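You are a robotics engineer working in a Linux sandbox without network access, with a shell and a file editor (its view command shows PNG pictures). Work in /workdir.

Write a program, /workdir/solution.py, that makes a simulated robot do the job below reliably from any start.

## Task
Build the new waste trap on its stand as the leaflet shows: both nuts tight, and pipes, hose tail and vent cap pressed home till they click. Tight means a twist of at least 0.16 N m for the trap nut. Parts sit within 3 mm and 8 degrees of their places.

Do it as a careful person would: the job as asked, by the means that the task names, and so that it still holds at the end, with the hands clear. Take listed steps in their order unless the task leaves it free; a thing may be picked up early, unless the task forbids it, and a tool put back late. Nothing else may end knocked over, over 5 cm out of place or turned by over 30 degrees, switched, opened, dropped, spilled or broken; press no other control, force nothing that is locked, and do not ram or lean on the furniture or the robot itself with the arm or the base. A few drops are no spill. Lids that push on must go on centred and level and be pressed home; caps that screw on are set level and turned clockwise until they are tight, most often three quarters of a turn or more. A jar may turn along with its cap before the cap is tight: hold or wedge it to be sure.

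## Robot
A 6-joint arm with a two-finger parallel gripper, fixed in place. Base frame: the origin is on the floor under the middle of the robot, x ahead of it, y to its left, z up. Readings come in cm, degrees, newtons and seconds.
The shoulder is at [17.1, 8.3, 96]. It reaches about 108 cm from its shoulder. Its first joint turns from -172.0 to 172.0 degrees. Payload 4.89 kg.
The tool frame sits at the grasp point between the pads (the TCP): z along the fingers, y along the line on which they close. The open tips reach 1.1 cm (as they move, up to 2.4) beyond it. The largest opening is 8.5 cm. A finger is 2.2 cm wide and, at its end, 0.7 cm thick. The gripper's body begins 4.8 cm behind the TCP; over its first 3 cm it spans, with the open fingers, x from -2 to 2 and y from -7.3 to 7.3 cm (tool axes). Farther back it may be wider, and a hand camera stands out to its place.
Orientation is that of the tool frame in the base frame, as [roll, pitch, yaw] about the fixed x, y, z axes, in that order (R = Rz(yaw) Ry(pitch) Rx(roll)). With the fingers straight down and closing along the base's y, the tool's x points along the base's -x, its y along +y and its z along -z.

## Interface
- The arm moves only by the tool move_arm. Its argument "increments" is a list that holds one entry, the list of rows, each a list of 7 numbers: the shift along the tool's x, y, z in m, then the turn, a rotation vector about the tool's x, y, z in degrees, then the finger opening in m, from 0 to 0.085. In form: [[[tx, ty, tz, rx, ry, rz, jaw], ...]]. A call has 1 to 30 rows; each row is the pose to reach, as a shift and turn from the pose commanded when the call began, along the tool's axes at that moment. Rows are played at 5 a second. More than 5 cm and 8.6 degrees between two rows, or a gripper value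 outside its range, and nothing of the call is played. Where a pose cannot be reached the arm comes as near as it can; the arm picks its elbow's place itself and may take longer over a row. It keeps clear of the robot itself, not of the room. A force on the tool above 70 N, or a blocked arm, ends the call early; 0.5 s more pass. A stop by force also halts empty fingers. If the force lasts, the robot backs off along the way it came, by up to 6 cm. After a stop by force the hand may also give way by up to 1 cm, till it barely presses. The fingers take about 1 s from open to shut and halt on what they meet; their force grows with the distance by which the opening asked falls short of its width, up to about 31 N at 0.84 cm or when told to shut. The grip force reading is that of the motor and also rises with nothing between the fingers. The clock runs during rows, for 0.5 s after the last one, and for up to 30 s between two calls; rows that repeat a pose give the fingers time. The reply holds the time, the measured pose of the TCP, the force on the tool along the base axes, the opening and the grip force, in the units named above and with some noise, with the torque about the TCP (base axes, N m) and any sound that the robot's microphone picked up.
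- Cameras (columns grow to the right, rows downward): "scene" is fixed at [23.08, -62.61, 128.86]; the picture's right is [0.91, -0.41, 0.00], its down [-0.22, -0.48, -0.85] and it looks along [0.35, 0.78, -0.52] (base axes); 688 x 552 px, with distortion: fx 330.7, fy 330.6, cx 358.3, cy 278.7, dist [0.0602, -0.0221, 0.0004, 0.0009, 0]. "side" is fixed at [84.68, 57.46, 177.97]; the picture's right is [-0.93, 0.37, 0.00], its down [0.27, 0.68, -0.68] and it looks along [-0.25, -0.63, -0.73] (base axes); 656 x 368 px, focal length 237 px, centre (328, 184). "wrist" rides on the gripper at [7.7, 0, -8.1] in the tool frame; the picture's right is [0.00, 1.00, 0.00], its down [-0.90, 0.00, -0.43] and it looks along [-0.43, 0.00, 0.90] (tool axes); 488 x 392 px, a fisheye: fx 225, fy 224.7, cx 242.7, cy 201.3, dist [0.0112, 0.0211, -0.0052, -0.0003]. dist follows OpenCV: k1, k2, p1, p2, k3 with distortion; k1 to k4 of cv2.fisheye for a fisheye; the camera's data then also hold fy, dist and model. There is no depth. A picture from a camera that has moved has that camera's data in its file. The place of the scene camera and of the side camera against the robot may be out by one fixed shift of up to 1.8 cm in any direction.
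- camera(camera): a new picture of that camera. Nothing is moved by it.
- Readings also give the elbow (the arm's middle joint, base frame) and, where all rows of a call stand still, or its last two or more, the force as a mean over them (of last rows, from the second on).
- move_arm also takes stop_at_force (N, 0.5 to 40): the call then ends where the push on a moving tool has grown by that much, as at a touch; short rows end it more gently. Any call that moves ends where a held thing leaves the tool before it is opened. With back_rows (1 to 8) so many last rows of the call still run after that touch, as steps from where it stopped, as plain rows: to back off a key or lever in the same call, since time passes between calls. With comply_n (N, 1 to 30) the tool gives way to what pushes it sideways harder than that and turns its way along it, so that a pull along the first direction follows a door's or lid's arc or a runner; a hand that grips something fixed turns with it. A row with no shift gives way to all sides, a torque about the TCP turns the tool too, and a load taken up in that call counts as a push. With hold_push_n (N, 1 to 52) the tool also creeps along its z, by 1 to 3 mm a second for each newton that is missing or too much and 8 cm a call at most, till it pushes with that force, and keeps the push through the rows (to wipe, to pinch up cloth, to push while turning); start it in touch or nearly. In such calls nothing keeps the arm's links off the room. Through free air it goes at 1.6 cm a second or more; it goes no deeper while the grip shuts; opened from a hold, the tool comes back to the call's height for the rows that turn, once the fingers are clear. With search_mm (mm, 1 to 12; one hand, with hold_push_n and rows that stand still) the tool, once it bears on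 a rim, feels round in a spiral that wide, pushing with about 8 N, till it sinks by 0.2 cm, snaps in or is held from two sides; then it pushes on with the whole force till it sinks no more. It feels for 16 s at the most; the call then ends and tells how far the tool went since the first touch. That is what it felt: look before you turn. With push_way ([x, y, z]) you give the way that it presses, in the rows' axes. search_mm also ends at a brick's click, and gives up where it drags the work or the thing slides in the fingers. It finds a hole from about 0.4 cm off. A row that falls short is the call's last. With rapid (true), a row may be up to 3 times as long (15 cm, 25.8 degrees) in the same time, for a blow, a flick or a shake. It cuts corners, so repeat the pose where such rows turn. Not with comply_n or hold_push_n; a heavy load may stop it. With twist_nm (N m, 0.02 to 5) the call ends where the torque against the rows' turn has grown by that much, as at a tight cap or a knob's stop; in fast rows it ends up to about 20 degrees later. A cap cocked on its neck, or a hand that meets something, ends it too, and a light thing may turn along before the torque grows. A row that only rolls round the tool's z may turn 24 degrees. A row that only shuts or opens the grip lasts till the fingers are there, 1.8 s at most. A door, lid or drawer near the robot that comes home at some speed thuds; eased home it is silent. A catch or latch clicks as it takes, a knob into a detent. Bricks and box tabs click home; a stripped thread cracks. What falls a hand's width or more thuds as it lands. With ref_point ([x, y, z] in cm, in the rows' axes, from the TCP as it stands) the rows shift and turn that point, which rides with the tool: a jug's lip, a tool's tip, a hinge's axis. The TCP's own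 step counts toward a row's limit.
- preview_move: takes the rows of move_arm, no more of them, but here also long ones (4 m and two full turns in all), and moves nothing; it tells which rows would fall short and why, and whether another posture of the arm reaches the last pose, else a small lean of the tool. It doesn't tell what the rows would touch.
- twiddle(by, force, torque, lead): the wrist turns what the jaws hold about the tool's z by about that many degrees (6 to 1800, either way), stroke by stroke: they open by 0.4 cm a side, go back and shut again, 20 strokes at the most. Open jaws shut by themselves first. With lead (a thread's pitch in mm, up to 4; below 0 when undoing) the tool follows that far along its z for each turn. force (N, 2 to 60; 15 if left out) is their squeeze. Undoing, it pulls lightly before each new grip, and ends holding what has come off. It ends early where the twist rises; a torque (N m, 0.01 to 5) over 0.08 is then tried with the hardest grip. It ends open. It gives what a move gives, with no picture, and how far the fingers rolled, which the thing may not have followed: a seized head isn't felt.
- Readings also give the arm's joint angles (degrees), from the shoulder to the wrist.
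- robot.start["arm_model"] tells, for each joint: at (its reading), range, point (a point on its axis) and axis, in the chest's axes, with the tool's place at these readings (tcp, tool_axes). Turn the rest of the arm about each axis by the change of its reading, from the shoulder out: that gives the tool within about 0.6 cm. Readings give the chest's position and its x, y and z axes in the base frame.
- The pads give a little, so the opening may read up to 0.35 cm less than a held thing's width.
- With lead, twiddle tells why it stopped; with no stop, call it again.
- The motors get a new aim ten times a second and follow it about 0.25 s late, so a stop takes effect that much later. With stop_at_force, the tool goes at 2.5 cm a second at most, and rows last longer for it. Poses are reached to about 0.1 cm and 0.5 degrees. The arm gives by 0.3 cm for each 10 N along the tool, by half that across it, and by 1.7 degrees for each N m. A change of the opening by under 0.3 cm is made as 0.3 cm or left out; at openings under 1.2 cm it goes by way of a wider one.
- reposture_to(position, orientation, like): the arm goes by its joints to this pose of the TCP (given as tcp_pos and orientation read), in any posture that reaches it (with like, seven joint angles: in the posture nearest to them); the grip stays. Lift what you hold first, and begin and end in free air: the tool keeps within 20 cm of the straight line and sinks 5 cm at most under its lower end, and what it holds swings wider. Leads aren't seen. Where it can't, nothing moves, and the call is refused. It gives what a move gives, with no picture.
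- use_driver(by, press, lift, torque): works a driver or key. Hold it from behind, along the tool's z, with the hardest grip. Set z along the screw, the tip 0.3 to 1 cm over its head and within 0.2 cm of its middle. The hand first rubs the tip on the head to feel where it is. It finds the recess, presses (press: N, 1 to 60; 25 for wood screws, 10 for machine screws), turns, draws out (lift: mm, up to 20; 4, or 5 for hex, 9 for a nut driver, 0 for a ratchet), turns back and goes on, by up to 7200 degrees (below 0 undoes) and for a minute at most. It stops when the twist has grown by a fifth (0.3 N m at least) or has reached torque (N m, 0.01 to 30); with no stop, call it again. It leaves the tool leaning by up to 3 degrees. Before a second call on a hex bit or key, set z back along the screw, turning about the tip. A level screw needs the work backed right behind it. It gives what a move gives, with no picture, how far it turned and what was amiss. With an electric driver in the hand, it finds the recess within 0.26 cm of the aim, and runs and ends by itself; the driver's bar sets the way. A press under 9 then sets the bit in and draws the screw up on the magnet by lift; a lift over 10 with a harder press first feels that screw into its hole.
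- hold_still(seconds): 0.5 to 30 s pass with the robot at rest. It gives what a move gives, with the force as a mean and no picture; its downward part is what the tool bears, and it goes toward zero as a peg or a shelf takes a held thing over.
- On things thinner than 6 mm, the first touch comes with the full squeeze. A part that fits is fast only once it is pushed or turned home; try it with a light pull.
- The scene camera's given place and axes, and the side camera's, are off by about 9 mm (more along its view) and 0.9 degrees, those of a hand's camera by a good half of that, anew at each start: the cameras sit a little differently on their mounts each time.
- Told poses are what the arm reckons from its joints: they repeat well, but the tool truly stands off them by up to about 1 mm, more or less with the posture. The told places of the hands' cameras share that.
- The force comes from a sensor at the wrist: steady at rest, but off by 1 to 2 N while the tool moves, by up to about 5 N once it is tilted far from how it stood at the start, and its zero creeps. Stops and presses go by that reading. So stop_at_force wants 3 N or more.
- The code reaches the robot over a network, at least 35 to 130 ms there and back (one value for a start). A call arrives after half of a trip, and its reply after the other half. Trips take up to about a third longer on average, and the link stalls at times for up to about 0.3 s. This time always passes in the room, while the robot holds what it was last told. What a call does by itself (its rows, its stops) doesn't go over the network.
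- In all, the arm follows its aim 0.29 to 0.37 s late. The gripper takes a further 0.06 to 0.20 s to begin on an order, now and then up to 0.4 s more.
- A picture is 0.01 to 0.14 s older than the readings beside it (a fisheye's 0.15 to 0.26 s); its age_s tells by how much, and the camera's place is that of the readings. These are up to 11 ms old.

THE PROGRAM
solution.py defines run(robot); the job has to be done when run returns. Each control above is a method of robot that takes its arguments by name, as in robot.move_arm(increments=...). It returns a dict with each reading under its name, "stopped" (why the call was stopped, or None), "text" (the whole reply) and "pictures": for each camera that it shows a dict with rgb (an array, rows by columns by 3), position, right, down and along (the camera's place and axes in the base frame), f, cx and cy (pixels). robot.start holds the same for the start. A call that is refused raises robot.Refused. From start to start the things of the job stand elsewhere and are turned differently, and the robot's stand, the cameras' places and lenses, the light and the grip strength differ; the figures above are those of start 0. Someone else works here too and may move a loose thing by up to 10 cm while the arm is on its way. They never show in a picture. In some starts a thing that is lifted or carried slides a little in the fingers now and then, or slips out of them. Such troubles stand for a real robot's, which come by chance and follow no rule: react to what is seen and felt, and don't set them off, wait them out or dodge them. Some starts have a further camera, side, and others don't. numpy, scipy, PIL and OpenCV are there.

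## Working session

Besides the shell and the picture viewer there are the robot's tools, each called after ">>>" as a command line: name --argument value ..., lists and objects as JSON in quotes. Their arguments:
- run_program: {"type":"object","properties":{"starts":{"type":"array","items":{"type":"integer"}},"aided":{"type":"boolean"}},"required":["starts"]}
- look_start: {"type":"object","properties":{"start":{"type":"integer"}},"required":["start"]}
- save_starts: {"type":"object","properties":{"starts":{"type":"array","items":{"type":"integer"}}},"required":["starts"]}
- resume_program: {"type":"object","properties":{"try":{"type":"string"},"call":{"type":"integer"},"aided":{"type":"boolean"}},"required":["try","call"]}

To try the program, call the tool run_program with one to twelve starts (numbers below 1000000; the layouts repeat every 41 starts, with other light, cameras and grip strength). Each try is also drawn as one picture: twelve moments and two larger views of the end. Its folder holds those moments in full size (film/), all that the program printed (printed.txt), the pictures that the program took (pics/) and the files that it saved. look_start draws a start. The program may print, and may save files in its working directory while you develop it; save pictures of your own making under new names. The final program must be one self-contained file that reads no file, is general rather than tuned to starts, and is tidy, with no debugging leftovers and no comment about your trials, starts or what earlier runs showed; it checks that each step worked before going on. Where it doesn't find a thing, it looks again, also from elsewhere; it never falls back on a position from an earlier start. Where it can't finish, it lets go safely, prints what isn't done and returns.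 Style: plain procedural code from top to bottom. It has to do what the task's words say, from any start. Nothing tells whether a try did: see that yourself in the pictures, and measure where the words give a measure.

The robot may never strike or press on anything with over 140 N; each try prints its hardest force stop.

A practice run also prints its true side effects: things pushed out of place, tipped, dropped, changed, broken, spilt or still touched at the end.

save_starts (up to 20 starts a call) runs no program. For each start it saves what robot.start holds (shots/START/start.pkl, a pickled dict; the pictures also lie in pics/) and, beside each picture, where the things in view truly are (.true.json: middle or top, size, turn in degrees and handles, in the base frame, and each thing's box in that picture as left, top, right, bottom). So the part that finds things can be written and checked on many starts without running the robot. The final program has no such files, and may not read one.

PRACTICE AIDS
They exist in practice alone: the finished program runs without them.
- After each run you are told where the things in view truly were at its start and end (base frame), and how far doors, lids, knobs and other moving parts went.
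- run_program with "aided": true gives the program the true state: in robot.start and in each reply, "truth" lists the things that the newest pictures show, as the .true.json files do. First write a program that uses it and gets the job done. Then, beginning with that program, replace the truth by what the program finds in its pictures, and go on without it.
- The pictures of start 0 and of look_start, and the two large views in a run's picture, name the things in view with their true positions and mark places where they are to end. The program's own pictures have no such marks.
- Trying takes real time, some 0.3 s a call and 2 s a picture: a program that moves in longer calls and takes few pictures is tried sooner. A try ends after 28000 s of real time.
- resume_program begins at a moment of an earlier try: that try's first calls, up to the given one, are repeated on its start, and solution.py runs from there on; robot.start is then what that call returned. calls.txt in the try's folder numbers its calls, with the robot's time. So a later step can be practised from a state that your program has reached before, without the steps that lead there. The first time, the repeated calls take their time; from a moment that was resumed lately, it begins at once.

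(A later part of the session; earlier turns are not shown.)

>>> run_program --starts '[1,2,4,7,12,13,24,26,28,31,37,40]' --aided true

```text
start 1: the program ran to its end; ended at 31 s after 20 calls; force stops 0; side effects: none; picture: runs/010_start1/film.png
truly, at the start (base frame, cm): red seal middle [58.1, 15.6, 76.5], turned -90.0 degrees; red seal middle [58.1, 6.4, 76.5], turned -90.0 degrees; waste gasket middle [58.1, 34.5, 76.5], turned -90.0 degrees; waste bowl middle [59.7, 45.6, 77.4], turned -142.0 degrees; basket strainer middle [54.4, 23.7, 77.0], turned -9.0 degrees; blue check valve middle [64.9, 10.0, 76.4], turned -64.0 degrees; yellow vent float middle [74.3, -20.0, 76.3], turned -70.0 degrees; trap nut middle [83.4, 43.3, 75.8], turned -169.0 degrees; trap nut middle [82.4, -18.2, 76.1], turned -67.0 degrees; inlet pipe middle [72.5, 27.4, 76.8], turned -108.0 degrees; hose tail middle [67.4, -12.4, 76.5], turned 25.0 degrees; outlet tee middle [67.3, -5.2, 77.1], turned 7.0 degrees; vent cap middle [65.0, -24.7, 76.6], turned -171.0 degrees; trap bend stand middle [73.1, 11.0, 80.6], turned -90.0 degrees; teal work board middle [67.6, 11.0, 76.2], turned -90.0 degrees; waste trap leaflet middle [97.6, 14.1, 87.3], turned -85.0 degrees
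truly, at the end (base frame, cm): red seal middle [58.1, 15.6, 76.5], turned -90.0 degrees; red seal middle [58.1, 6.4, 76.5], turned -90.0 degrees; waste gasket middle [58.1, 34.5, 76.5], turned -90.0 degrees; waste bowl middle [59.7, 45.6, 77.4], turned -142.0 degrees; basket strainer middle [54.4, 23.7, 77.0], turned -9.0 degrees; blue check valve middle [64.9, 10.0, 76.4], turned -64.0 degrees; yellow vent float middle [74.3, -20.0, 76.3], turned -70.0 degrees; trap nut middle [83.4, 43.3, 75.8], turned -169.0 degrees; trap nut middle [82.4, -18.2, 76.1], turned -67.0 degrees; inlet pipe middle [72.5, 27.4, 76.8], turned -108.0 degrees; hose tail middle [67.4, -12.4, 76.5], turned 25.0 degrees; outlet tee middle [67.3, -5.2, 77.1], turned 7.0 degrees; vent cap middle [65.0, -24.7, 76.6], turned -171.0 degrees; trap bend stand middle [73.1, 11.0, 80.6], turned -90.0 degrees; teal work board middle [67.6, 11.0, 76.2], turned -90.0 degrees; waste trap leaflet middle [97.6, 14.1, 87.3], turned -85.0 degrees
namespace(base=array([ 6.02,  0.  , 96.  ]), side=np.float64(13.408908000000002), upper=np.float64(42.50284715970636), fore=np.float64(39.20012154327816), knuckle=np.float64(9.995774000000004), hand=np.float64(24.204970999999983))
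None [69.72, -17.04, 95.2] [ 69.78 -17.    95.24] [-24.9, 31.5, 0.0, 75.6, 96.2, 94.8, -24.4] -24.9 -24.4 [26.39, -8.7, 132.19] [ 26.1  -9.3 132.3]
None [60.89, 11.02, 93.76] [60.86 11.   93.75] [-2.9, 8.9, 0.0, 119.5, 146.3, 89.1, -2.7] -2.9 -2.8 [12.6, 0.4, 138.01] [ 12.5  -0.3 138. ]
None [69.74, 39.03, 95.18] [69.78 39.   95.24] [19.8, 44.0, 0.0, 54.4, 86.8, 86.1, 19.6] 19.9 19.6 [33.51, 10.7, 126.6] [ 33.8  10.  126.6]
None [71.36, 40.85, 95.36] [71.28 40.84 95.28] [21.9, 40.4, 0.0, 62.6, 103.4, 89.8, 101.7] 21.9 101.7 [31.29, 10.9, 128.3] [ 31.6  10.3 128.4]
None [71.16, 17.75, 94.19] [71.28 17.77 94.14] [9.1, 30.8, 0.0, 80.9, 109.2, 104.8, 89.3] 9.1 89.4 [27.4, 4.12, 132.49] [ 27.5   3.4 132.5]
None [71.21, -15.18, 95.34] [ 71.28 -15.16  95.28] [-24.6, 26.7, 0.0, 84.9, 111.8, 90.2, 55.5] -24.6 55.5 [23.71, -7.31, 133.97] [ 23.4  -7.9 134. ]
None [71.29, -18.85, 95.24] [ 71.28 -18.84  95.28] [-27.5, 28.2, 0.0, 82.8, 110.8, 89.9, -107.4] -27.5 -107.4 [24.11, -8.6, 133.49] [ 23.8  -9.3 133.5]
None [71.29, 4.28, 94.17] [71.28  4.23 94.14] [-13.6, 25.5, 0.0, 88.8, 110.5, 75.4, -94.2] -13.6 -94.2 [23.97, -3.61, 134.39] [ 23.8  -4.3 134.4]
None [71.21, 37.18, 95.15] [71.28 37.16 95.28] [19.5, 37.7, 0.0, 67.5, 105.4, 90.2, -60.5] 19.5 -60.5 [30.3, 9.29, 129.61] [ 30.5   8.7 129.7]
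None [72.05, 9.7, 95.31] [72.03  9.8  95.28] [-3.2, 26.5, 0.0, 85.3, 111.9, 89.9, -143.4] -3.3 -143.4 [25.0, -0.39, 133.99] [ 24.9  -1.1 134. ]

start 2: the program ran to its end; ended at 32 s after 20 calls; force stops 0; side effects: none; picture: runs/010_start2/film.png
truly, at the start (base frame, cm): red seal middle [63.1, 0.6, 76.5], turned -90.0 degrees; red seal middle [63.1, -8.6, 76.5], turned -90.0 degrees; waste gasket middle [63.1, 19.5, 76.5], turned -90.0 degrees; waste bowl middle [85.1, 30.9, 77.4], turned -160.0 degrees; basket strainer middle [70.9, 26.6, 77.0], turned 18.0 degrees; blue check valve middle [64.3, -41.7, 76.4], turned -169.0 degrees; yellow vent float middle [66.3, -30.4, 76.3], turned 147.0 degrees; trap nut middle [63.7, 11.5, 76.1], turned 17.0 degrees; trap nut middle [57.6, -26.9, 76.0], turned -6.0 degrees; inlet pipe middle [79.6, 15.5, 79.4], turned -90.0 degrees; hose tail middle [81.7, -32.2, 76.5], turned 128.0 degrees; outlet tee middle [63.0, -17.8, 77.1], turned 115.0 degrees; vent cap middle [89.5, -39.0, 75.7], turned -89.0 degrees
truly, at the end (base frame, cm): red seal middle [63.1, 0.6, 76.5], turned -90.0 degrees; red seal middle [63.1, -8.6, 76.5], turned -90.0 degrees; waste gasket middle [63.1, 19.5, 76.5], turned -90.0 degrees; waste bowl middle [85.1, 30.9, 77.4], turned -160.0 degrees; basket strainer middle [70.9, 26.6, 77.0], turned 18.0 degrees; blue check valve middle [64.3, -41.7, 76.4], turned -169.0 degrees; yellow vent float middle [66.3, -30.4, 76.3], turned 147.0 degrees; trap nut middle [63.7, 11.5, 76.1], turned 17.0 degrees; trap nut middle [57.6, -26.9, 76.0], turned -6.0 degrees; inlet pipe middle [79.6, 15.5, 79.4], turned -90.0 degrees; hose tail middle [81.7, -32.2, 76.5], turned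 128.0 degrees; outlet tee middle [63.0, -17.8, 77.1], turned 115.0 degrees; vent cap middle [89.5, -39.0, 75.7], turned -89.0 degrees; trap bend stand middle [78.1, -4.0, 80.6], turned -90.0 degrees; teal work board middle [72.6, -4.0, 76.2], turned -90.0 degrees; waste trap leaflet middle [102.6, -8.2, 87.3], turned -90.0 degrees
namespace(base=array([ 6.01,  0.  , 96.02]), side=np.float64(13.404431), upper=np.float64(42.49950213825633), fore=np.float64(39.204151067609), knuckle=np.float64(9.995958000000002), hand=np.float64(24.20226700000002))
None [74.7, -32.08, 95.16] [ 74.78 -32.    95.24] [-33.1, 46.0, 0.0, 51.2, 87.0, 96.4, -32.4] -33.1 -32.5 [32.01, -16.11, 125.49] [ 31.6 -16.7 125.5]
None [65.83, -3.92, 93.8] [65.86 -4.   93.75] [-19.0, 13.4, 0.0, 113.4, 143.9, 84.3, -18.4] -19.1 -18.5 [15.5, -2.5, 137.3] [ 15.3  -3.2 137.4]
None [74.91, 23.97, 95.16] [74.78 24.   95.24] [8.0, 41.5, 0.0, 58.7, 88.4, 88.3, 7.9] 8.0 7.9 [33.8, 4.61, 127.81] [ 33.9   3.9 127.9]
None [76.31, 25.76, 95.33] [76.28 25.84 95.28] [9.8, 37.5, 0.0, 67.5, 104.8, 90.0, 90.0] 9.8 90.0 [31.42, 5.1, 129.69] [ 31.5   4.4 129.7]
None [76.29, 2.81, 94.1] [76.28  2.77 94.14] [-3.6, 32.9, 0.0, 78.6, 112.4, 104.7, 76.4] -3.6 76.4 [29.12, -0.81, 131.71] [ 29.1  -1.5 131.7]
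None [76.32, -30.17, 95.36] [ 76.28 -30.16  95.28] [-33.3, 39.7, 0.0, 63.8, 103.7, 89.9, 46.6] -33.3 46.6 [29.1, -14.29, 128.72] [ 28.7 -14.9 128.7]
None [76.26, -33.85, 95.24] [ 76.28 -33.84  95.28] [-35.6, 42.2, 0.0, 59.6, 101.6, 90.1, -115.4] -35.6 -115.4 [29.59, -15.98, 127.49] [ 29.2 -16.6 127.5]
None [76.16, -10.74, 94.15] [ 76.28 -10.77  94.14] [-24.3, 34.2, 0.0, 74.4, 102.3, 76.5, -105.1] -24.3 -105.1 [28.1, -9.18, 131.09] [ 27.8  -9.8 131.2]
None [76.17, 22.13, 95.29] [76.28 22.16 95.28] [7.0, 35.5, 0.0, 71.1, 106.8, 90.0, -73.4] 7.0 -73.4 [30.41, 3.71, 130.61] [ 30.5   3.  130.6]
None [76.99, -5.2, 95.29] [77.03 -5.2  95.28] [-15.0, 32.3, 0.0, 76.2, 108.7, 90.1, -154.5] -15.0 -154.5 [28.11, -5.18, 131.9] [ 27.9  -5.9 132. ]

start 4: the program ran to its end; ended at 29 s after 20 calls; force stops 0; side effects: none; picture: runs/010_start4/film.png
truly, at the start (base frame, cm): red seal middle [53.1, 10.6, 76.5], turned -90.0 degrees; red seal middle [53.1, 1.4, 76.5], turned -90.0 degrees; waste gasket middle [53.1, 29.5, 76.5], turned -90.0 degrees; waste bowl middle [63.1, 40.7, 77.4], turned 23.0 degrees; basket strainer middle [52.2, 40.0, 77.0], turned -164.0 degrees; blue check valve middle [47.1, 3.8, 75.4], turned 163.0 degrees; yellow vent float middle [52.7, -28.9, 76.3], turned 116.0 degrees; trap nut middle [54.6, 18.9, 76.1], turned -50.0 degrees; trap nut middle [47.6, -14.7, 76.0], turned -31.0 degrees; inlet pipe middle [63.3, 30.7, 76.8], turned -175.0 degrees; hose tail middle [56.9, -11.6, 76.5], turned -111.0 degrees; outlet tee middle [62.6, -10.3, 77.1], turned 129.0 degrees; vent cap middle [75.9, -18.5, 76.6], turned 144.0 degrees; trap bend stand middle [68.1, 6.0, 80.6], turned -90.0 degrees; teal work board middle [62.6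, 6.0, 76.2], turned -90.0 degrees
truly, at the end (base frame, cm): red seal middle [53.1, 10.6, 76.5], turned -90.0 degrees; red seal middle [53.1, 1.4, 76.5], turned -90.0 degrees; waste gasket middle [53.1, 29.5, 76.5], turned -90.0 degrees; waste bowl middle [63.1, 40.7, 77.4], turned 23.0 degrees; basket strainer middle [52.2, 40.0, 77.0], turned -164.0 degrees; blue check valve middle [47.1, 3.8, 75.4], turned 163.0 degrees; yellow vent float middle [52.7, -28.9, 76.3], turned 116.0 degrees; trap nut middle [54.6, 18.9, 76.1], turned -50.0 degrees; trap nut middle [47.6, -14.7, 76.0], turned -31.0 degrees; inlet pipe middle [63.3, 30.7, 76.8], turned -175.0 degrees; hose tail middle [56.9, -11.6, 76.5], turned -111.0 degrees; outlet tee middle [62.6, -10.3, 77.1], turned 129.0 degrees; vent cap middle [75.9, -18.5, 76.6], turned 144.0 degrees; trap bend stand middle [68.1, 6.0, 80.6], turned -90.0 degrees; teal work board middle [62.6, 6.0, 76.2], turned -90.0 degrees; waste trap leaflet middle [90.9, 11.4, 87.3], turned -88.0 degrees
namespace(base=array([ 6.01,  0.  , 96.03]), side=np.float64(13.392719999999999), upper=np.float64(42.50109457436569), fore=np.float64(39.196614682507395), knuckle=np.float64(10.003887999999996), hand=np.float64(24.206332))
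None [64.82, -22.01, 95.23] [ 64.78 -22.    95.24] [-30.4, 27.1, 0.0, 82.4, 99.3, 96.1, -30.0] -30.4 -30.0 [23.11, -9.21, 133.82] [ 22.7  -9.8 133.8]
None [55.88, 6.03, 93.83] [55.86  6.   93.75] [-10.1, 1.0, 0.0, 127.9, 146.6, 87.0, -9.4] -10.1 -9.4 [6.9, 0.59, 138.49] [ 6.800e+00 -1.000e-01  1.385e+02]
None [64.73, 34.0, 95.3] [64.78 34.   95.24] [17.3, 33.3, 0.0, 72.3, 94.4, 86.3, 17.0] 17.3 17.0 [28.09, 7.61, 131.5] [ 28.3   7.  131.5]
None [66.33, 35.84, 95.31] [66.28 35.84 95.28] [19.7, 31.0, 0.0, 78.2, 109.2, 90.1, 99.7] 19.7 99.7 [26.4, 7.98, 132.4] [ 26.6   7.4 132.5]
None [66.26, 12.75, 94.08] [66.28 12.77 94.14] [5.3, 23.1, 0.0, 93.2, 114.8, 104.9, 85.3] 5.3 85.2 [22.49, 2.19, 135.11] [ 22.6   1.5 135.1]
None [66.2, -20.16, 95.34] [ 66.28 -20.16  95.28] [-30.8, 22.2, 0.0, 91.6, 114.1, 89.7, 49.2] -30.8 49.2 [20.09, -7.6, 135.41] [ 19.8  -8.2 135.4]
None [66.24, -23.83, 95.3] [ 66.28 -23.84  95.28] [-33.4, 24.0, 0.0, 89.0, 113.1, 90.2, -113.1] -33.4 -113.1 [20.81, -8.9, 134.81] [ 20.4  -9.5 134.9]
None [66.2, -0.75, 94.1] [66.28 -0.77 94.14] [-19.4, 19.5, 0.0, 97.4, 111.8, 75.9, -100.1] -19.4 -100.1 [19.6, -4.02, 136.1] [ 19.4  -4.7 136.1]
None [66.33, 32.19, 95.33] [66.28 32.16 95.28] [16.7, 28.7, 0.0, 81.8, 110.3, 89.9, -63.1] 16.8 -63.0 [25.31, 6.49, 133.29] [ 25.5   5.9 133.3]
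None [67.07, 4.72, 95.26] [67.03  4.8  95.28] [-8.2, 19.7, 0.0, 95.2, 114.7, 89.9, -148.3] -8.3 -148.4 [20.19, -1.4, 135.99] [ 20.2  -2.1 136. ]

start 7: the program ran to its end; ended at 32 s after 20 calls; force stops 0; side effects: none; picture: runs/010_start7/film.png
truly, at the start (base frame, cm): red seal middle [68.1, 10.6, 76.5], turned -90.0 degrees; red seal middle [68.1, 1.4, 76.5], turned -90.0 degrees; waste gasket middle [68.1, 29.5, 76.5], turned -90.0 degrees; waste bowl middle [88.1, 40.8, 77.4], turned -101.0 degrees; basket strainer middle [70.2, 20.4, 77.0], turned -135.0 degrees; blue check valve middle [90.1, -31.3, 76.4], turned -40.0 degrees; yellow vent float middle [74.7, -17.2, 76.3], turned -74.0 degrees; trap nut middle [91.1, 24.7, 76.1], turned 0.0 degrees; trap nut middle [90.7, -23.3, 76.1], turned -115.0 degrees; inlet pipe middle [77.6, 28.6, 76.8], turned 5.0 degrees; hose tail middle [61.6, -13.5, 75.8], turned 96.0 degrees; outlet tee middle [81.4, -18.5, 77.1], turned -105.0 degrees; vent cap middle [94.7, 1.2, 75.7], turned 87.0 degrees
truly, at the end (base frame, cm): red seal middle [68.1, 10.6, 76.5], turned -90.0 degrees; red seal middle [68.1, 1.4, 76.5], turned -90.0 degrees; waste gasket middle [68.1, 29.5, 76.5], turned -90.0 degrees; waste bowl middle [88.1, 40.8, 77.4], turned -101.0 degrees; basket strainer middle [70.2, 20.4, 77.0], turned -135.0 degrees; blue check valve middle [90.1, -31.3, 76.4], turned -40.0 degrees; yellow vent float middle [74.7, -17.2, 76.3], turned -74.0 degrees; trap nut middle [91.1, 24.7, 76.1], turned 0.0 degrees; trap nut middle [90.7, -23.3, 76.1], turned -115.0 degrees; inlet pipe middle [77.6, 28.6, 76.8], turned 5.0 degrees; hose tail middle [61.6, -13.5, 75.8], turned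 96.0 degrees; outlet tee middle [81.4, -18.5, 77.1], turned -105.0 degrees; vent cap middle [94.7, 1.2, 75.7], turned 87.0 degrees; trap bend stand middle [83.1, 6.0, 80.6], turned -90.0 degrees; teal work board middle [77.6, 6.0, 76.2], turned -90.0 degrees; waste trap leaflet middle [108.4, 1.4, 87.3], turned -91.0 degrees
namespace(base=array([ 5.99,  0.  , 95.99]), side=np.float64(13.423106000000002), upper=np.float64(42.49849731251159), fore=np.float64(39.201290002225825), knuckle=np.float64(9.996780000000005), hand=np.float64(24.201515000000004))
None [79.72, -21.96, 95.28] [ 79.78 -22.    95.24] [-25.0, 48.2, 0.0, 46.9, 84.4, 95.0, -24.4] -25.0 -24.5 [35.02, -12.8, 124.3] [ 34.7 -13.4 124.3]
None [70.9, 5.99, 93.81] [70.86  6.   93.75] [-7.5, 19.8, 0.0, 104.7, 142.2, 87.7, -7.2] -7.5 -7.2 [20.3, -1.22, 136.01] [ 20.2  -1.9 136. ]
None [79.7, 34.0, 95.3] [79.78 34.   95.24] [14.3, 57.4, 0.0, 29.6, 75.2, 86.9, 14.0] 14.3 14.0 [40.5, 9.51, 118.9] [ 40.7   8.9 118.9]
None [81.36, 35.8, 95.26] [81.28 35.84 95.28] [16.1, 51.4, 0.0, 43.1, 94.6, 89.9, 96.1] 16.1 96.1 [37.71, 9.89, 122.5] [ 37.9   9.2 122.5]
None [81.23, 12.73, 94.15] [81.28 12.77 94.14] [4.3, 42.0, 0.0, 62.5, 103.5, 105.1, 84.3] 4.2 84.3 [34.3, 2.79, 127.6] [ 34.4   2.1 127.5]
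None [81.23, -20.15, 95.34] [ 81.28 -20.16  95.28] [-24.9, 41.8, 0.0, 60.2, 102.1, 89.9, 55.1] -25.0 55.0 [31.99, -11.32, 127.7] [ 31.7 -12.  127.6]
None [81.25, -23.85, 95.26] [ 81.28 -23.84  95.28] [-27.3, 43.6, 0.0, 57.1, 100.7, 90.1, -107.1] -27.3 -107.1 [32.4, -12.8, 126.8] [ 32.  -13.5 126.8]
None [81.23, -0.78, 94.18] [81.28 -0.77 94.14] [-15.6, 38.9, 0.0, 67.1, 101.9, 75.6, -96.0] -15.6 -96.0 [31.91, -6.5, 129.1] [ 31.7  -7.2 129. ]
None [81.24, 32.21, 95.25] [81.28 32.16 95.28] [13.7, 48.5, 0.0, 48.5, 97.0, 89.9, -66.3] 13.7 -66.4 [36.68, 8.21, 124.22] [ 36.9   7.5 124.2]
None [82.03, 4.78, 95.3] [82.03  4.8  95.28] [-6.5, 39.3, 0.0, 64.6, 103.9, 90.1, -146.5] -6.5 -146.5 [32.79, -2.4, 128.9] [ 32.7  -3.1 128.9]

start 12: the program ran to its end; ended at 31 s after 20 calls; force stops 0; side effects: none; picture: runs/010_start12/film.png
truly, at the start (base frame, cm): red seal middle [68.1, 5.6, 76.5], turned -90.0 degrees; red seal middle [68.1, -3.6, 76.5], turned -90.0 degrees; waste gasket middle [68.1, 24.5, 76.5], turned -90.0 degrees; waste bowl middle [69.8, 35.7, 77.4], turned 105.0 degrees; basket strainer middle [62.3, 15.5, 76.8], turned 106.0 degrees; blue check valve middle [93.8, -22.2, 74.6], turned -89.0 degrees; yellow vent float middle [78.3, -19.2, 76.3], turned 84.0 degrees; trap nut middle [74.6, 16.6, 76.1], turned 72.0 degrees; trap nut middle [65.1, -11.7, 76.1], turned -19.0 degrees; inlet pipe middle [91.6, 18.8, 76.6], turned 98.0 degrees; hose tail middle [73.9, -2.0, 76.5], turned 178.0 degrees; outlet tee middle [84.6, -19.6, 80.4], turned -90.0 degrees; vent cap middle [76.0, -25.6, 76.6], turned 176.0 degrees
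truly, at the end (base frame, cm): red seal middle [68.1, 5.6, 76.5], turned -90.0 degrees; red seal middle [68.1, -3.6, 76.5], turned -90.0 degrees; waste gasket middle [68.1, 24.5, 76.5], turned -90.0 degrees; waste bowl middle [69.8, 35.7, 77.4], turned 105.0 degrees; basket strainer middle [62.3, 15.5, 76.8], turned 106.0 degrees; blue check valve middle [93.8, -22.2, 74.6], turned -89.0 degrees; yellow vent float middle [78.3, -19.2, 76.3], turned 84.0 degrees; trap nut middle [74.6, 16.6, 76.1], turned 72.0 degrees; trap nut middle [65.1, -11.7, 76.1], turned -19.0 degrees; inlet pipe middle [91.6, 18.8, 76.6], turned 98.0 degrees; hose tail middle [73.9, -2.0, 76.5], turned 178.0 degrees; outlet tee middle [84.6, -19.6, 80.4], turned -90.0 degrees; vent cap middle [76.0, -25.6, 76.6], turned 176.0 degrees; trap bend stand middle [83.1, 1.0, 80.6], turned -90.0 degrees; teal work board middle [77.6, 1.0, 76.2], turned -90.0 degrees; waste trap leaflet middle [105.8, 1.0, 87.3], turned -90.0 degrees
namespace(base=array([ 6.01e+00, -1.00e-02,  9.60e+01]), side=np.float64(13.401729000000003), upper=np.float64(42.506648958885904), fore=np.float64(39.20164916807419), knuckle=np.float64(10.004582999999998), hand=np.float64(24.208723999999993))
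None [79.8, -26.94, 95.23] [ 79.78 -27.    95.24] [-28.1, 51.3, 0.0, 41.3, 82.1, 95.7, -27.4] -28.1 -27.4 [35.6, -15.0, 122.51] [ 35.3 -15.7 122.5]
None [70.77, 0.92, 93.82] [70.86  1.   93.75] [-12.7, 19.2, 0.0, 105.5, 142.1, 86.0, -12.0] -12.7 -12.0 [19.79, -2.38, 136.1] [ 19.6  -3.1 136.2]
None [79.62, 29.01, 95.2] [79.78 29.   95.24] [11.1, 52.5, 0.0, 39.0, 79.8, 87.7, 10.7] 11.0 10.7 [38.9, 7.21, 121.88] [ 39.1   6.4 121.9]
None [81.32, 30.91, 95.29] [81.28 30.84 95.28] [12.8, 47.9, 0.0, 49.4, 97.1, 90.0, 92.5] 12.8 92.5 [36.6, 7.7, 124.51] [ 36.7   7.  124.5]
None [81.17, 7.72, 94.18] [81.28  7.77 94.14] [0.5, 40.3, 0.0, 65.7, 106.3, 105.1, 80.5] 0.5 80.5 [33.51, 0.89, 128.41] [ 33.5   0.2 128.4]
None [81.19, -25.16, 95.35] [ 81.28 -25.16  95.28] [-28.1, 44.2, 0.0, 55.9, 100.0, 90.3, 52.0] -28.1 52.0 [32.49, -13.38, 126.5] [ 32.1 -14.  126.5]
None [81.31, -28.78, 95.27] [ 81.28 -28.84  95.28] [-30.5, 46.3, 0.0, 52.4, 98.6, 89.9, -110.5] -30.5 -110.5 [32.8, -14.99, 125.41] [ 32.5 -15.6 125.4]
None [81.31, -5.81, 94.13] [81.28 -5.77 94.14] [-19.2, 39.8, 0.0, 65.4, 100.4, 76.0, -99.7] -19.2 -99.6 [31.9, -8.3, 128.7] [ 31.7  -8.9 128.7]
None [81.18, 27.17, 95.32] [81.28 27.16 95.28] [10.1, 45.2, 0.0, 54.1, 99.2, 89.7, -69.8] 10.1 -69.9 [35.6, 6.01, 125.87] [ 35.7   5.3 125.9]
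None [82.08, -0.2, 95.32] [82.03 -0.2  95.28] [-10.4, 39.0, 0.0, 65.1, 104.3, 89.8, -150.2] -10.4 -150.2 [32.4, -4.09, 128.99] [ 32.3  -4.8 129. ]

start 13: the program ran to its end; ended at 30 s after 20 calls; force stops 0; side effects: none; picture: runs/010_start13/film.png
truly, at the start (base frame, cm): red seal middle [73.1, 15.6, 76.5], turned -90.0 degrees; red seal middle [73.1, 6.4, 76.5], turned -90.0 degrees; waste gasket middle [73.1, 34.5, 76.5], turned -90.0 degrees; waste bowl middle [88.5, 44.6, 77.5], turned -90.0 degrees; basket strainer middle [73.1, 44.8, 77.0], turned -144.0 degrees; blue check valve middle [66.4, 14.0, 74.6], turned 97.0 degrees; yellow vent float middle [96.6, -18.6, 76.3], turned 163.0 degrees; trap nut middle [68.4, 22.9, 76.1], turned 14.0 degrees; trap nut middle [80.6, -9.8, 76.1], turned -117.0 degrees; inlet pipe middle [92.2, 35.5, 77.3], turned 152.0 degrees; hose tail middle [90.9, -23.0, 76.6], turned -153.0 degrees; outlet tee middle [82.3, -25.9, 77.1], turned -108.0 degrees; vent cap middle [70.2, -1.6, 76.6], turned 94.0 degrees
truly, at the end (base frame, cm): red seal middle [73.1, 15.6, 76.5], turned -90.0 degrees; red seal middle [73.1, 6.4, 76.5], turned -90.0 degrees; waste gasket middle [73.1, 34.5, 76.5], turned -90.0 degrees; waste bowl middle [88.5, 44.6, 77.5], turned -90.0 degrees; basket strainer middle [73.1, 44.8, 77.0], turned -144.0 degrees; blue check valve middle [66.4, 14.0, 74.6], turned 97.0 degrees; yellow vent float middle [96.6, -18.6, 76.3], turned 163.0 degrees; trap nut middle [68.4, 22.9, 76.1], turned 14.0 degrees; trap nut middle [80.6, -9.8, 76.1], turned -117.0 degrees; inlet pipe middle [92.2, 35.5, 77.3], turned 152.0 degrees; hose tail middle [90.9, -23.0, 76.6],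 turned -153.0 degrees; outlet tee middle [82.3, -25.9, 77.1], turned -108.0 degrees; vent cap middle [70.2, -1.6, 76.6], turned 94.0 degrees; trap bend stand middle [88.1, 11.0, 80.6], turned -90.0 degrees; teal work board middle [82.6, 11.0, 76.2], turned -90.0 degrees; waste trap leaflet middle [110.0, 0.3, 87.3], turned -91.0 degrees
namespace(base=array([ 6.  ,  0.  , 95.99]), side=np.float64(13.388024999999997), upper=np.float64(42.50134720494886), fore=np.float64(39.19789909100825), knuckle=np.float64(10.000802999999996), hand=np.float64(24.210120999999994))
None [84.72, -17.08, 95.21] [ 84.78 -17.    95.24] [-20.5, 56.5, 0.0, 31.4, 76.7, 94.2, -20.1] -20.5 -20.1 [39.4, -11.82, 119.4] [ 39.2 -12.4 119.4]
None [75.92, 11.05, 93.75] [75.86 11.   93.75] [-2.2, 26.5, 0.0, 94.8, 139.3, 89.3, -2.2] -2.2 -2.2 [25.0, -0.01, 134.01] [ 24.9  -0.7 134. ]
None [83.09, 38.07, 95.37] [82.98 38.08 95.34] [16.1, 64.5, 0.0, 16.6, 75.4, 85.7, 16.1] 16.1 16.1 [42.69, 11.31, 114.3] [ 42.9  10.6 114.3]
None [84.46, 39.97, 95.21] [84.46 39.96 95.22] [18.0, 56.0, 0.0, 36.2, 98.4, 88.9, 97.9] 18.0 97.9 [39.29, 11.51, 119.71] [ 39.5  10.9 119.8]
None [86.2, 17.68, 94.19] [86.28 17.77 94.14] [7.4, 52.6, 0.0, 43.0, 93.3, 104.9, 87.8] 7.4 87.8 [39.41, 5.01, 121.81] [ 39.5   4.4 121.8]
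None [86.34, -15.14, 95.33] [ 86.28 -15.16  95.28] [-20.1, 48.0, 0.0, 49.3, 97.7, 90.0, 59.9] -20.1 59.9 [35.9, -10.18, 124.39] [ 35.7 -10.9 124.4]
None [86.3, -18.8, 95.27] [ 86.28 -18.84  95.28] [-22.5, 49.8, 0.0, 45.9, 95.5, 90.0, -102.5] -22.5 -102.5 [36.3, -11.8, 123.41] [ 36.  -12.4 123.4]
None [86.22, 4.24, 94.17] [86.28  4.23 94.14] [-11.1, 46.1, 0.0, 54.8, 97.9, 75.1, -91.4] -11.1 -91.4 [36.2, -5.19, 125.5] [ 36.1  -5.9 125.4]
None [84.39, 36.24, 94.91] [84.47 36.28 95.06] [15.6, 52.7, 0.0, 43.0, 101.6, 89.0, -64.5] 15.6 -64.5 [38.4, 9.79, 121.82] [ 38.5   9.1 121.8]
None [87.0, 9.83, 95.4] [87.03  9.8  95.28] [-2.6, 48.0, 0.0, 49.1, 97.2, 90.0, -142.7] -2.5 -142.6 [37.6, -0.72, 124.4] [ 37.5  -1.4 124.5]

start 24: the program ran to its end; ended at 31 s after 20 calls; force stops 0; side effects: none; picture: runs/010_start24/film.png
truly, at the start (base frame, cm): red seal middle [68.1, 10.6, 76.5], turned -90.0 degrees; red seal middle [68.1, 1.4, 76.5], turned -90.0 degrees; waste gasket middle [68.1, 29.5, 76.5], turned -90.0 degrees; waste bowl middle [81.3, 33.2, 77.4], turned -123.0 degrees; basket strainer middle [71.2, 36.5, 77.0], turned 11.0 degrees; blue check valve middle [93.5, -6.3, 75.1], turned 25.0 degrees; yellow vent float middle [90.8, -26.2, 76.3], turned 3.0 degrees; trap nut middle [62.4, 21.2, 75.9], turned 117.0 degrees; trap nut middle [63.5, -32.3, 76.1], turned -120.0 degrees; inlet pipe middle [86.3, 24.0, 76.8], turned 85.0 degrees; hose tail middle [77.8, -28.3, 76.6], turned -46.0 degrees; outlet tee middle [86.1, -7.7, 77.2], turned 63.0 degrees; vent cap middle [63.3, -22.4, 76.6], turned 145.0 degrees
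truly, at the end (base frame, cm): red seal middle [68.1, 10.6, 76.5], turned -90.0 degrees; red seal middle [68.1, 1.4, 76.5], turned -90.0 degrees; waste gasket middle [68.1, 29.5, 76.5], turned -90.0 degrees; waste bowl middle [81.3, 33.2, 77.4], turned -123.0 degrees; basket strainer middle [71.2, 36.5, 77.0], turned 11.0 degrees; blue check valve middle [93.5, -6.3, 75.1], turned 25.0 degrees; yellow vent float middle [90.8, -26.2, 76.3], turned 3.0 degrees; trap nut middle [62.4, 21.2, 75.9], turned 117.0 degrees; trap nut middle [63.5, -32.3, 76.1], turned -120.0 degrees; inlet pipe middle [86.3, 24.0, 76.8], turned 85.0 degrees; hose tail middle [77.8, -28.3, 76.6], turned -46.0 degrees; outlet tee middle [86.1, -7.7, 77.2], turned 63.0 degrees; vent cap middle [63.3, -22.4, 76.6], turned 145.0 degrees; trap bend stand middle [83.1, 6.0, 80.6], turned -90.0 degrees; teal work board middle [77.6, 6.0, 76.2], turned -90.0 degrees; waste trap leaflet middle [108.4, 8.1, 87.3], turned -96.0 degrees
namespace(base=array([5.990e+00, 1.000e-02, 9.602e+01]), side=np.float64(13.398225000000002), upper=np.float64(42.49805114265761), fore=np.float64(39.19786279892655), knuckle=np.float64(10.004284999999998), hand=np.float64(24.202816000000002))
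None [79.78, -22.0, 95.18] [ 79.78 -22.    95.24] [-25.0, 48.5, 0.0, 46.5, 84.1, 95.0, -24.4] -25.0 -24.4 [35.11, -12.79, 124.21] [ 34.9 -13.5 124.1]
None [70.74, 5.92, 93.79] [70.86  6.   93.75] [-7.6, 19.6, 0.0, 105.1, 142.6, 87.5, -7.2] -7.6 -7.2 [20.2, -1.2, 136.01] [ 20.1  -1.9 136.1]
None [79.71, 34.08, 95.16] [79.78 34.   95.24] [14.5, 57.5, 0.0, 29.5, 75.3, 87.2, 13.9] 14.5 14.0 [40.49, 9.6, 118.8] [ 40.7   9.  118.8]
None [81.29, 35.8, 95.3] [81.28 35.84 95.28] [16.1, 51.3, 0.0, 43.2, 94.6, 89.7, 96.2] 16.1 96.2 [37.7, 9.9, 122.6] [ 37.9   9.2 122.6]
None [81.26, 12.73, 94.25] [81.28 12.77 94.14] [4.3, 42.1, 0.0, 62.3, 103.3, 105.1, 84.4] 4.3 84.3 [34.41, 2.79, 127.5] [ 34.4   2.1 127.6]
None [81.27, -20.1, 95.28] [ 81.28 -20.16  95.28] [-24.8, 42.0, 0.0, 59.9, 101.8, 90.2, 55.2] -24.8 55.2 [32.11, -11.32, 127.59] [ 31.8 -11.9 127.6]
None [81.25, -23.8, 95.26] [ 81.28 -23.84  95.28] [-27.4, 43.6, 0.0, 57.1, 100.6, 89.9, -107.2] -27.3 -107.2 [32.4, -12.9, 126.81] [ 32.  -13.5 126.8]
None [81.34, -0.79, 94.17] [81.28 -0.77 94.14] [-15.6, 39.0, 0.0, 67.0, 102.1, 75.5, -96.2] -15.6 -96.2 [31.91, -6.5, 129.0] [ 31.7  -7.2 129.1]
None [81.31, 32.17, 95.22] [81.28 32.16 95.28] [13.7, 48.8, 0.0, 47.9, 96.4, 90.0, -66.2] 13.7 -66.3 [36.9, 8.31, 124.01] [ 37.1   7.6 124. ]
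None [81.91, 4.75, 95.29] [82.03  4.8  95.28] [-6.7, 39.0, 0.0, 65.1, 104.3, 89.6, -146.8] -6.7 -146.9 [32.7, -2.39, 128.99] [ 32.6  -3.1 129. ]

start 26: the program ran to its end; ended at 30 s after 20 calls; force stops 0; side effects: none; picture: runs/010_start26/film.png
truly, at the start (base frame, cm): red seal middle [68.1, 0.6, 76.5], turned -90.0 degrees; red seal middle [68.1, -8.6, 76.5], turned -90.0 degrees; waste gasket middle [68.1, 19.5, 76.5], turned -90.0 degrees; waste bowl middle [88.8, 29.5, 77.4], turned 33.0 degrees; basket strainer middle [69.7, 26.5, 77.0], turned 93.0 degrees; blue check valve middle [72.7, -9.2, 76.4], turned 69.0 degrees; yellow vent float middle [71.9, -37.0, 76.3], turned 17.0 degrees; trap nut middle [68.3, 9.3, 76.1], turned -102.0 degrees; trap nut middle [65.2, -19.3, 76.1], turned 154.0 degrees; inlet pipe middle [88.8, 14.0, 77.9], turned 145.0 degrees; hose tail middle [74.9, -21.6, 76.5], turned 101.0 degrees; outlet tee middle [83.9, -35.7, 77.1], turned -180.0 degrees; vent cap middle [66.7, -42.2, 76.6], turned -23.0 degrees; teal work board middle [77.6, -4.0, 76.2], turned -90.0 degrees; trap bend stand middle [83.1, -4.0, 80.6], turned -90.0 degrees
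truly, at the end (base frame, cm): red seal middle [68.1, 0.6, 76.5], turned -90.0 degrees; red seal middle [68.1, -8.6, 76.5], turned -90.0 degrees; waste gasket middle [68.1, 19.5, 76.5], turned -90.0 degrees; waste bowl middle [88.8, 29.5, 77.4], turned 33.0 degrees; basket strainer middle [69.7, 26.5, 77.0], turned 93.0 degrees; blue check valve middle [72.7, -9.2, 76.4], turned 69.0 degrees; yellow vent float middle [71.9, -37.0, 76.3], turned 17.0 degrees; trap nut middle [68.3, 9.3, 76.1], turned -102.0 degrees; trap nut middle [65.2, -19.3, 76.1], turned 154.0 degrees; inlet pipe middle [88.8, 14.0, 77.9], turned 145.0 degrees; hose tail middle [74.9, -21.6, 76.5], turned 101.0 degrees; outlet tee middle [83.9, -35.7, 77.1], turned -180.0 degrees; vent cap middle [66.7, -42.2, 76.6], turned -23.0 degrees; trap bend stand middle [83.1, -4.0, 80.6], turned -90.0 degrees; teal work board middle [77.6, -4.0, 76.2], turned -90.0 degrees; waste trap leaflet middle [106.9, -11.2, 87.3], turned -93.0 degrees
namespace(base=array([ 6.  ,  0.  , 95.99]), side=np.float64(13.407472), upper=np.float64(42.504187355078145), fore=np.float64(39.206140176144245), knuckle=np.float64(9.995620999999996), hand=np.float64(24.208834000000003))
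None [79.79, -32.0, 95.19] [ 79.78 -32.    95.24] [-31.1, 55.4, 0.0, 33.9, 79.0, 96.2, -30.6] -31.1 -30.6 [36.29, -17.5, 120.19] [ 35.9 -18.1 120.2]
None [70.83, -3.98, 93.86] [70.86 -4.   93.75] [-17.4, 19.3, 0.0, 105.2, 141.8, 84.6, -16.4] -17.5 -16.5 [19.61, -3.51, 136.11] [ 19.4  -4.2 136.1]
None [79.72, 24.07, 95.24] [79.78 24.   95.24] [7.7, 49.7, 0.0, 44.0, 81.7, 88.6, 7.2] 7.7 7.2 [37.99, 4.98, 123.49] [ 38.1   4.3 123.5]
None [81.28, 25.81, 95.32] [81.28 25.84 95.28] [9.2, 44.5, 0.0, 55.5, 100.1, 89.8, 89.3] 9.2 89.4 [35.3, 5.41, 126.3] [ 35.4   4.7 126.3]
None [81.3, 2.72, 94.13] [81.28  2.77 94.14] [-3.4, 39.7, 0.0, 67.1, 107.6, 105.0, 76.6] -3.4 76.5 [33.08, -0.89, 128.71] [ 33.1  -1.6 128.7]
None [81.32, -30.14, 95.39] [ 81.28 -30.16  95.28] [-31.2, 47.1, 0.0, 50.7, 98.0, 90.3, 48.6] -31.2 48.6 [33.01, -15.59, 124.91] [ 32.6 -16.1 124.9]
None [81.3, -33.84, 95.25] [ 81.28 -33.84  95.28] [-33.6, 49.8, 0.0, 46.0, 95.7, 89.7, -113.4] -33.6 -113.4 [33.39, -17.39, 123.4] [ 33.  -18.  123.4]
None [81.2, -10.73, 94.11] [ 81.28 -10.77  94.14] [-22.8, 41.1, 0.0, 63.0, 98.3, 76.2, -103.5] -22.7 -103.5 [32.0, -10.1, 128.0] [ 31.7 -10.8 128.1]
None [81.21, 22.13, 95.21] [81.28 22.16 95.28] [6.6, 42.7, 0.0, 58.7, 101.5, 90.2, -73.5] 6.6 -73.6 [34.6, 4.01, 127.2] [ 34.6   3.3 127.2]
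None [81.98, -5.2, 95.21] [82.03 -5.2  95.28] [-14.2, 39.4, 0.0, 64.6, 103.8, 89.6, -153.9] -14.2 -154.0 [32.3, -5.91, 128.89] [ 32.1  -6.6 128.9]

start 28: the program ran to its end; ended at 30 s after 20 calls; force stops 0; side effects: none; picture: runs/010_start28/film.png
truly, at the start (base frame, cm): red seal middle [73.1, 15.6, 76.5], turned -90.0 degrees; red seal middle [73.1, 6.4, 76.5], turned -90.0 degrees; waste gasket middle [73.1, 34.5, 76.5], turned -90.0 degrees; waste bowl middle [96.2, 43.5, 77.4], turned -43.0 degrees; basket strainer middle [74.9, 46.4, 77.0], turned 6.0 degrees; yellow vent float middle [84.3, -24.8, 76.3], turned 77.0 degrees; trap nut middle [70.6, 26.4, 76.1], turned 115.0 degrees; trap nut middle [70.6, -2.2, 76.1], turned 103.0 degrees; inlet pipe middle [85.7, 28.1, 76.8], turned -122.0 degrees; hose tail middle [99.0, -25.3, 75.8], turned 61.0 degrees; outlet tee middle [74.0, -26.7, 77.1], turned -137.0 degrees; vent cap middle [96.2, -3.7, 76.6], turned -131.0 degrees; teal work board middle [82.6, 11.0, 76.2], turned -90.0 degrees; trap bend stand middle [88.1, 11.0, 80.6], turned -90.0 degrees
truly, at the end (base frame, cm): red seal middle [73.1, 15.6, 76.5], turned -90.0 degrees; red seal middle [73.1, 6.4, 76.5], turned -90.0 degrees; waste gasket middle [73.1, 34.5, 76.5], turned -90.0 degrees; waste bowl middle [96.2, 43.5, 77.4], turned -43.0 degrees; basket strainer middle [74.9, 46.4, 77.0], turned 6.0 degrees; blue check valve middle [93.4, -9.0, 76.4], turned 57.0 degrees; yellow vent float middle [84.3, -24.8, 76.3], turned 77.0 degrees; trap nut middle [70.6, 26.4, 76.1], turned 115.0 degrees; trap nut middle [70.6, -2.2, 76.1], turned 103.0 degrees; inlet pipe middle [85.7, 28.1, 76.8], turned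 -122.0 degrees; hose tail middle [99.0, -25.3, 75.8], turned 61.0 degrees; outlet tee middle [74.0, -26.7, 77.1], turned -137.0 degrees; vent cap middle [96.2, -3.7, 76.6], turned -131.0 degrees; trap bend stand middle [88.1, 11.0, 80.6], turned -90.0 degrees; teal work board middle [82.6, 11.0, 76.2], turned -90.0 degrees; waste trap leaflet middle [113.9, 6.1, 87.3], turned -95.0 degrees
namespace(base=array([ 6.020e+00, -1.000e-02,  9.598e+01]), side=np.float64(13.390263000000001), upper=np.float64(42.49869023321921), fore=np.float64(39.196721661047334), knuckle=np.float64(10.005665999999998), hand=np.float64(24.203946))
None [84.76, -17.03, 95.24] [ 84.78 -17.    95.24] [-20.5, 56.7, 0.0, 31.1, 76.5, 94.3, -20.1] -20.5 -20.1 [39.5, -11.81, 119.4] [ 39.2 -12.4 119.4]
None [75.87, 11.03, 93.85] [75.86 11.   93.75] [-2.2, 26.4, 0.0, 94.7, 138.9, 89.3, -1.8] -2.2 -1.8 [24.89, 0.0, 134.09] [ 24.9  -0.7 134.1]
None [82.85, 38.13, 95.3] [82.98 38.08 95.34] [16.2, 63.3, 0.0, 19.1, 76.8, 85.8, 15.8] 16.2 15.7 [42.3, 11.31, 115.1] [ 42.5  10.6 115.1]
None [84.53, 39.92, 95.24] [84.46 39.96 95.22] [18.0, 56.6, 0.0, 35.0, 97.3, 89.1, 98.0] 18.0 98.0 [39.5, 11.58, 119.4] [ 39.8  10.9 119.4]
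None [86.17, 17.74, 94.07] [86.28 17.77 94.14] [7.4, 52.2, 0.0, 44.1, 94.5, 104.8, 87.8] 7.4 87.9 [39.2, 5.01, 122.09] [ 39.3   4.3 122.1]
None [86.4, -15.12, 95.34] [ 86.28 -15.16  95.28] [-20.1, 48.4, 0.0, 48.5, 96.9, 90.0, 59.8] -20.1 59.8 [36.11, -10.31, 124.22] [ 35.9 -10.9 124.2]
None [86.23, -18.78, 95.25] [ 86.28 -18.84  95.28] [-22.5, 49.7, 0.0, 46.2, 95.7, 90.0, -102.5] -22.5 -102.5 [36.2, -11.79, 123.5] [ 35.9 -12.4 123.5]
None [86.29, 4.17, 94.15] [86.28  4.23 94.14] [-11.1, 46.0, 0.0, 55.0, 98.5, 75.3, -91.3] -11.1 -91.3 [36.11, -5.19, 125.51] [ 36.   -5.9 125.5]
None [84.37, 36.29, 95.1] [84.47 36.28 95.06] [15.6, 52.6, 0.0, 42.7, 101.2, 88.8, -64.4] 15.6 -64.4 [38.31, 9.7, 121.79] [ 38.5   9.1 121.8]
None [87.07, 9.77, 95.27] [87.03  9.8  95.28] [-2.5, 48.4, 0.0, 48.4, 96.5, 90.1, -142.6] -2.5 -142.6 [37.79, -0.69, 124.22] [ 37.8  -1.4 124.2]

start 31: the program ran to its end; ended at 30 s after 20 calls; force stops 0; side effects: none; picture: runs/010_start31/film.png
truly, at the start (base frame, cm): red seal middle [53.1, 5.6, 76.5], turned -90.0 degrees; red seal middle [53.1, -3.6, 76.5], turned -90.0 degrees; waste gasket middle [53.1, 24.5, 76.5], turned -90.0 degrees; waste bowl middle [68.6, 34.5, 77.4], turned -90.0 degrees; basket strainer middle [61.3, 18.3, 77.0], turned 144.0 degrees; blue check valve middle [51.4, -16.7, 76.4], turned 134.0 degrees; yellow vent float middle [52.3, -36.6, 76.3], turned -140.0 degrees; trap nut middle [53.5, 33.6, 76.1], turned -134.0 degrees; trap nut middle [60.7, -28.8, 76.1], turned -126.0 degrees; inlet pipe middle [77.3, 28.3, 76.5], turned -83.0 degrees; hose tail middle [76.8, -28.4, 76.5], turned 3.0 degrees; outlet tee middle [50.6, -27.9, 77.1], turned 171.0 degrees; vent cap middle [73.9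, -34.9, 76.6], turned 165.0 degrees; trap bend stand middle [68.1, 1.0, 80.6], turned -90.0 degrees; teal work board middle [62.6, 1.0, 76.2], turned -90.0 degrees; waste trap leaflet middle [92.4, -1.6, 87.3], turned -81.0 degrees
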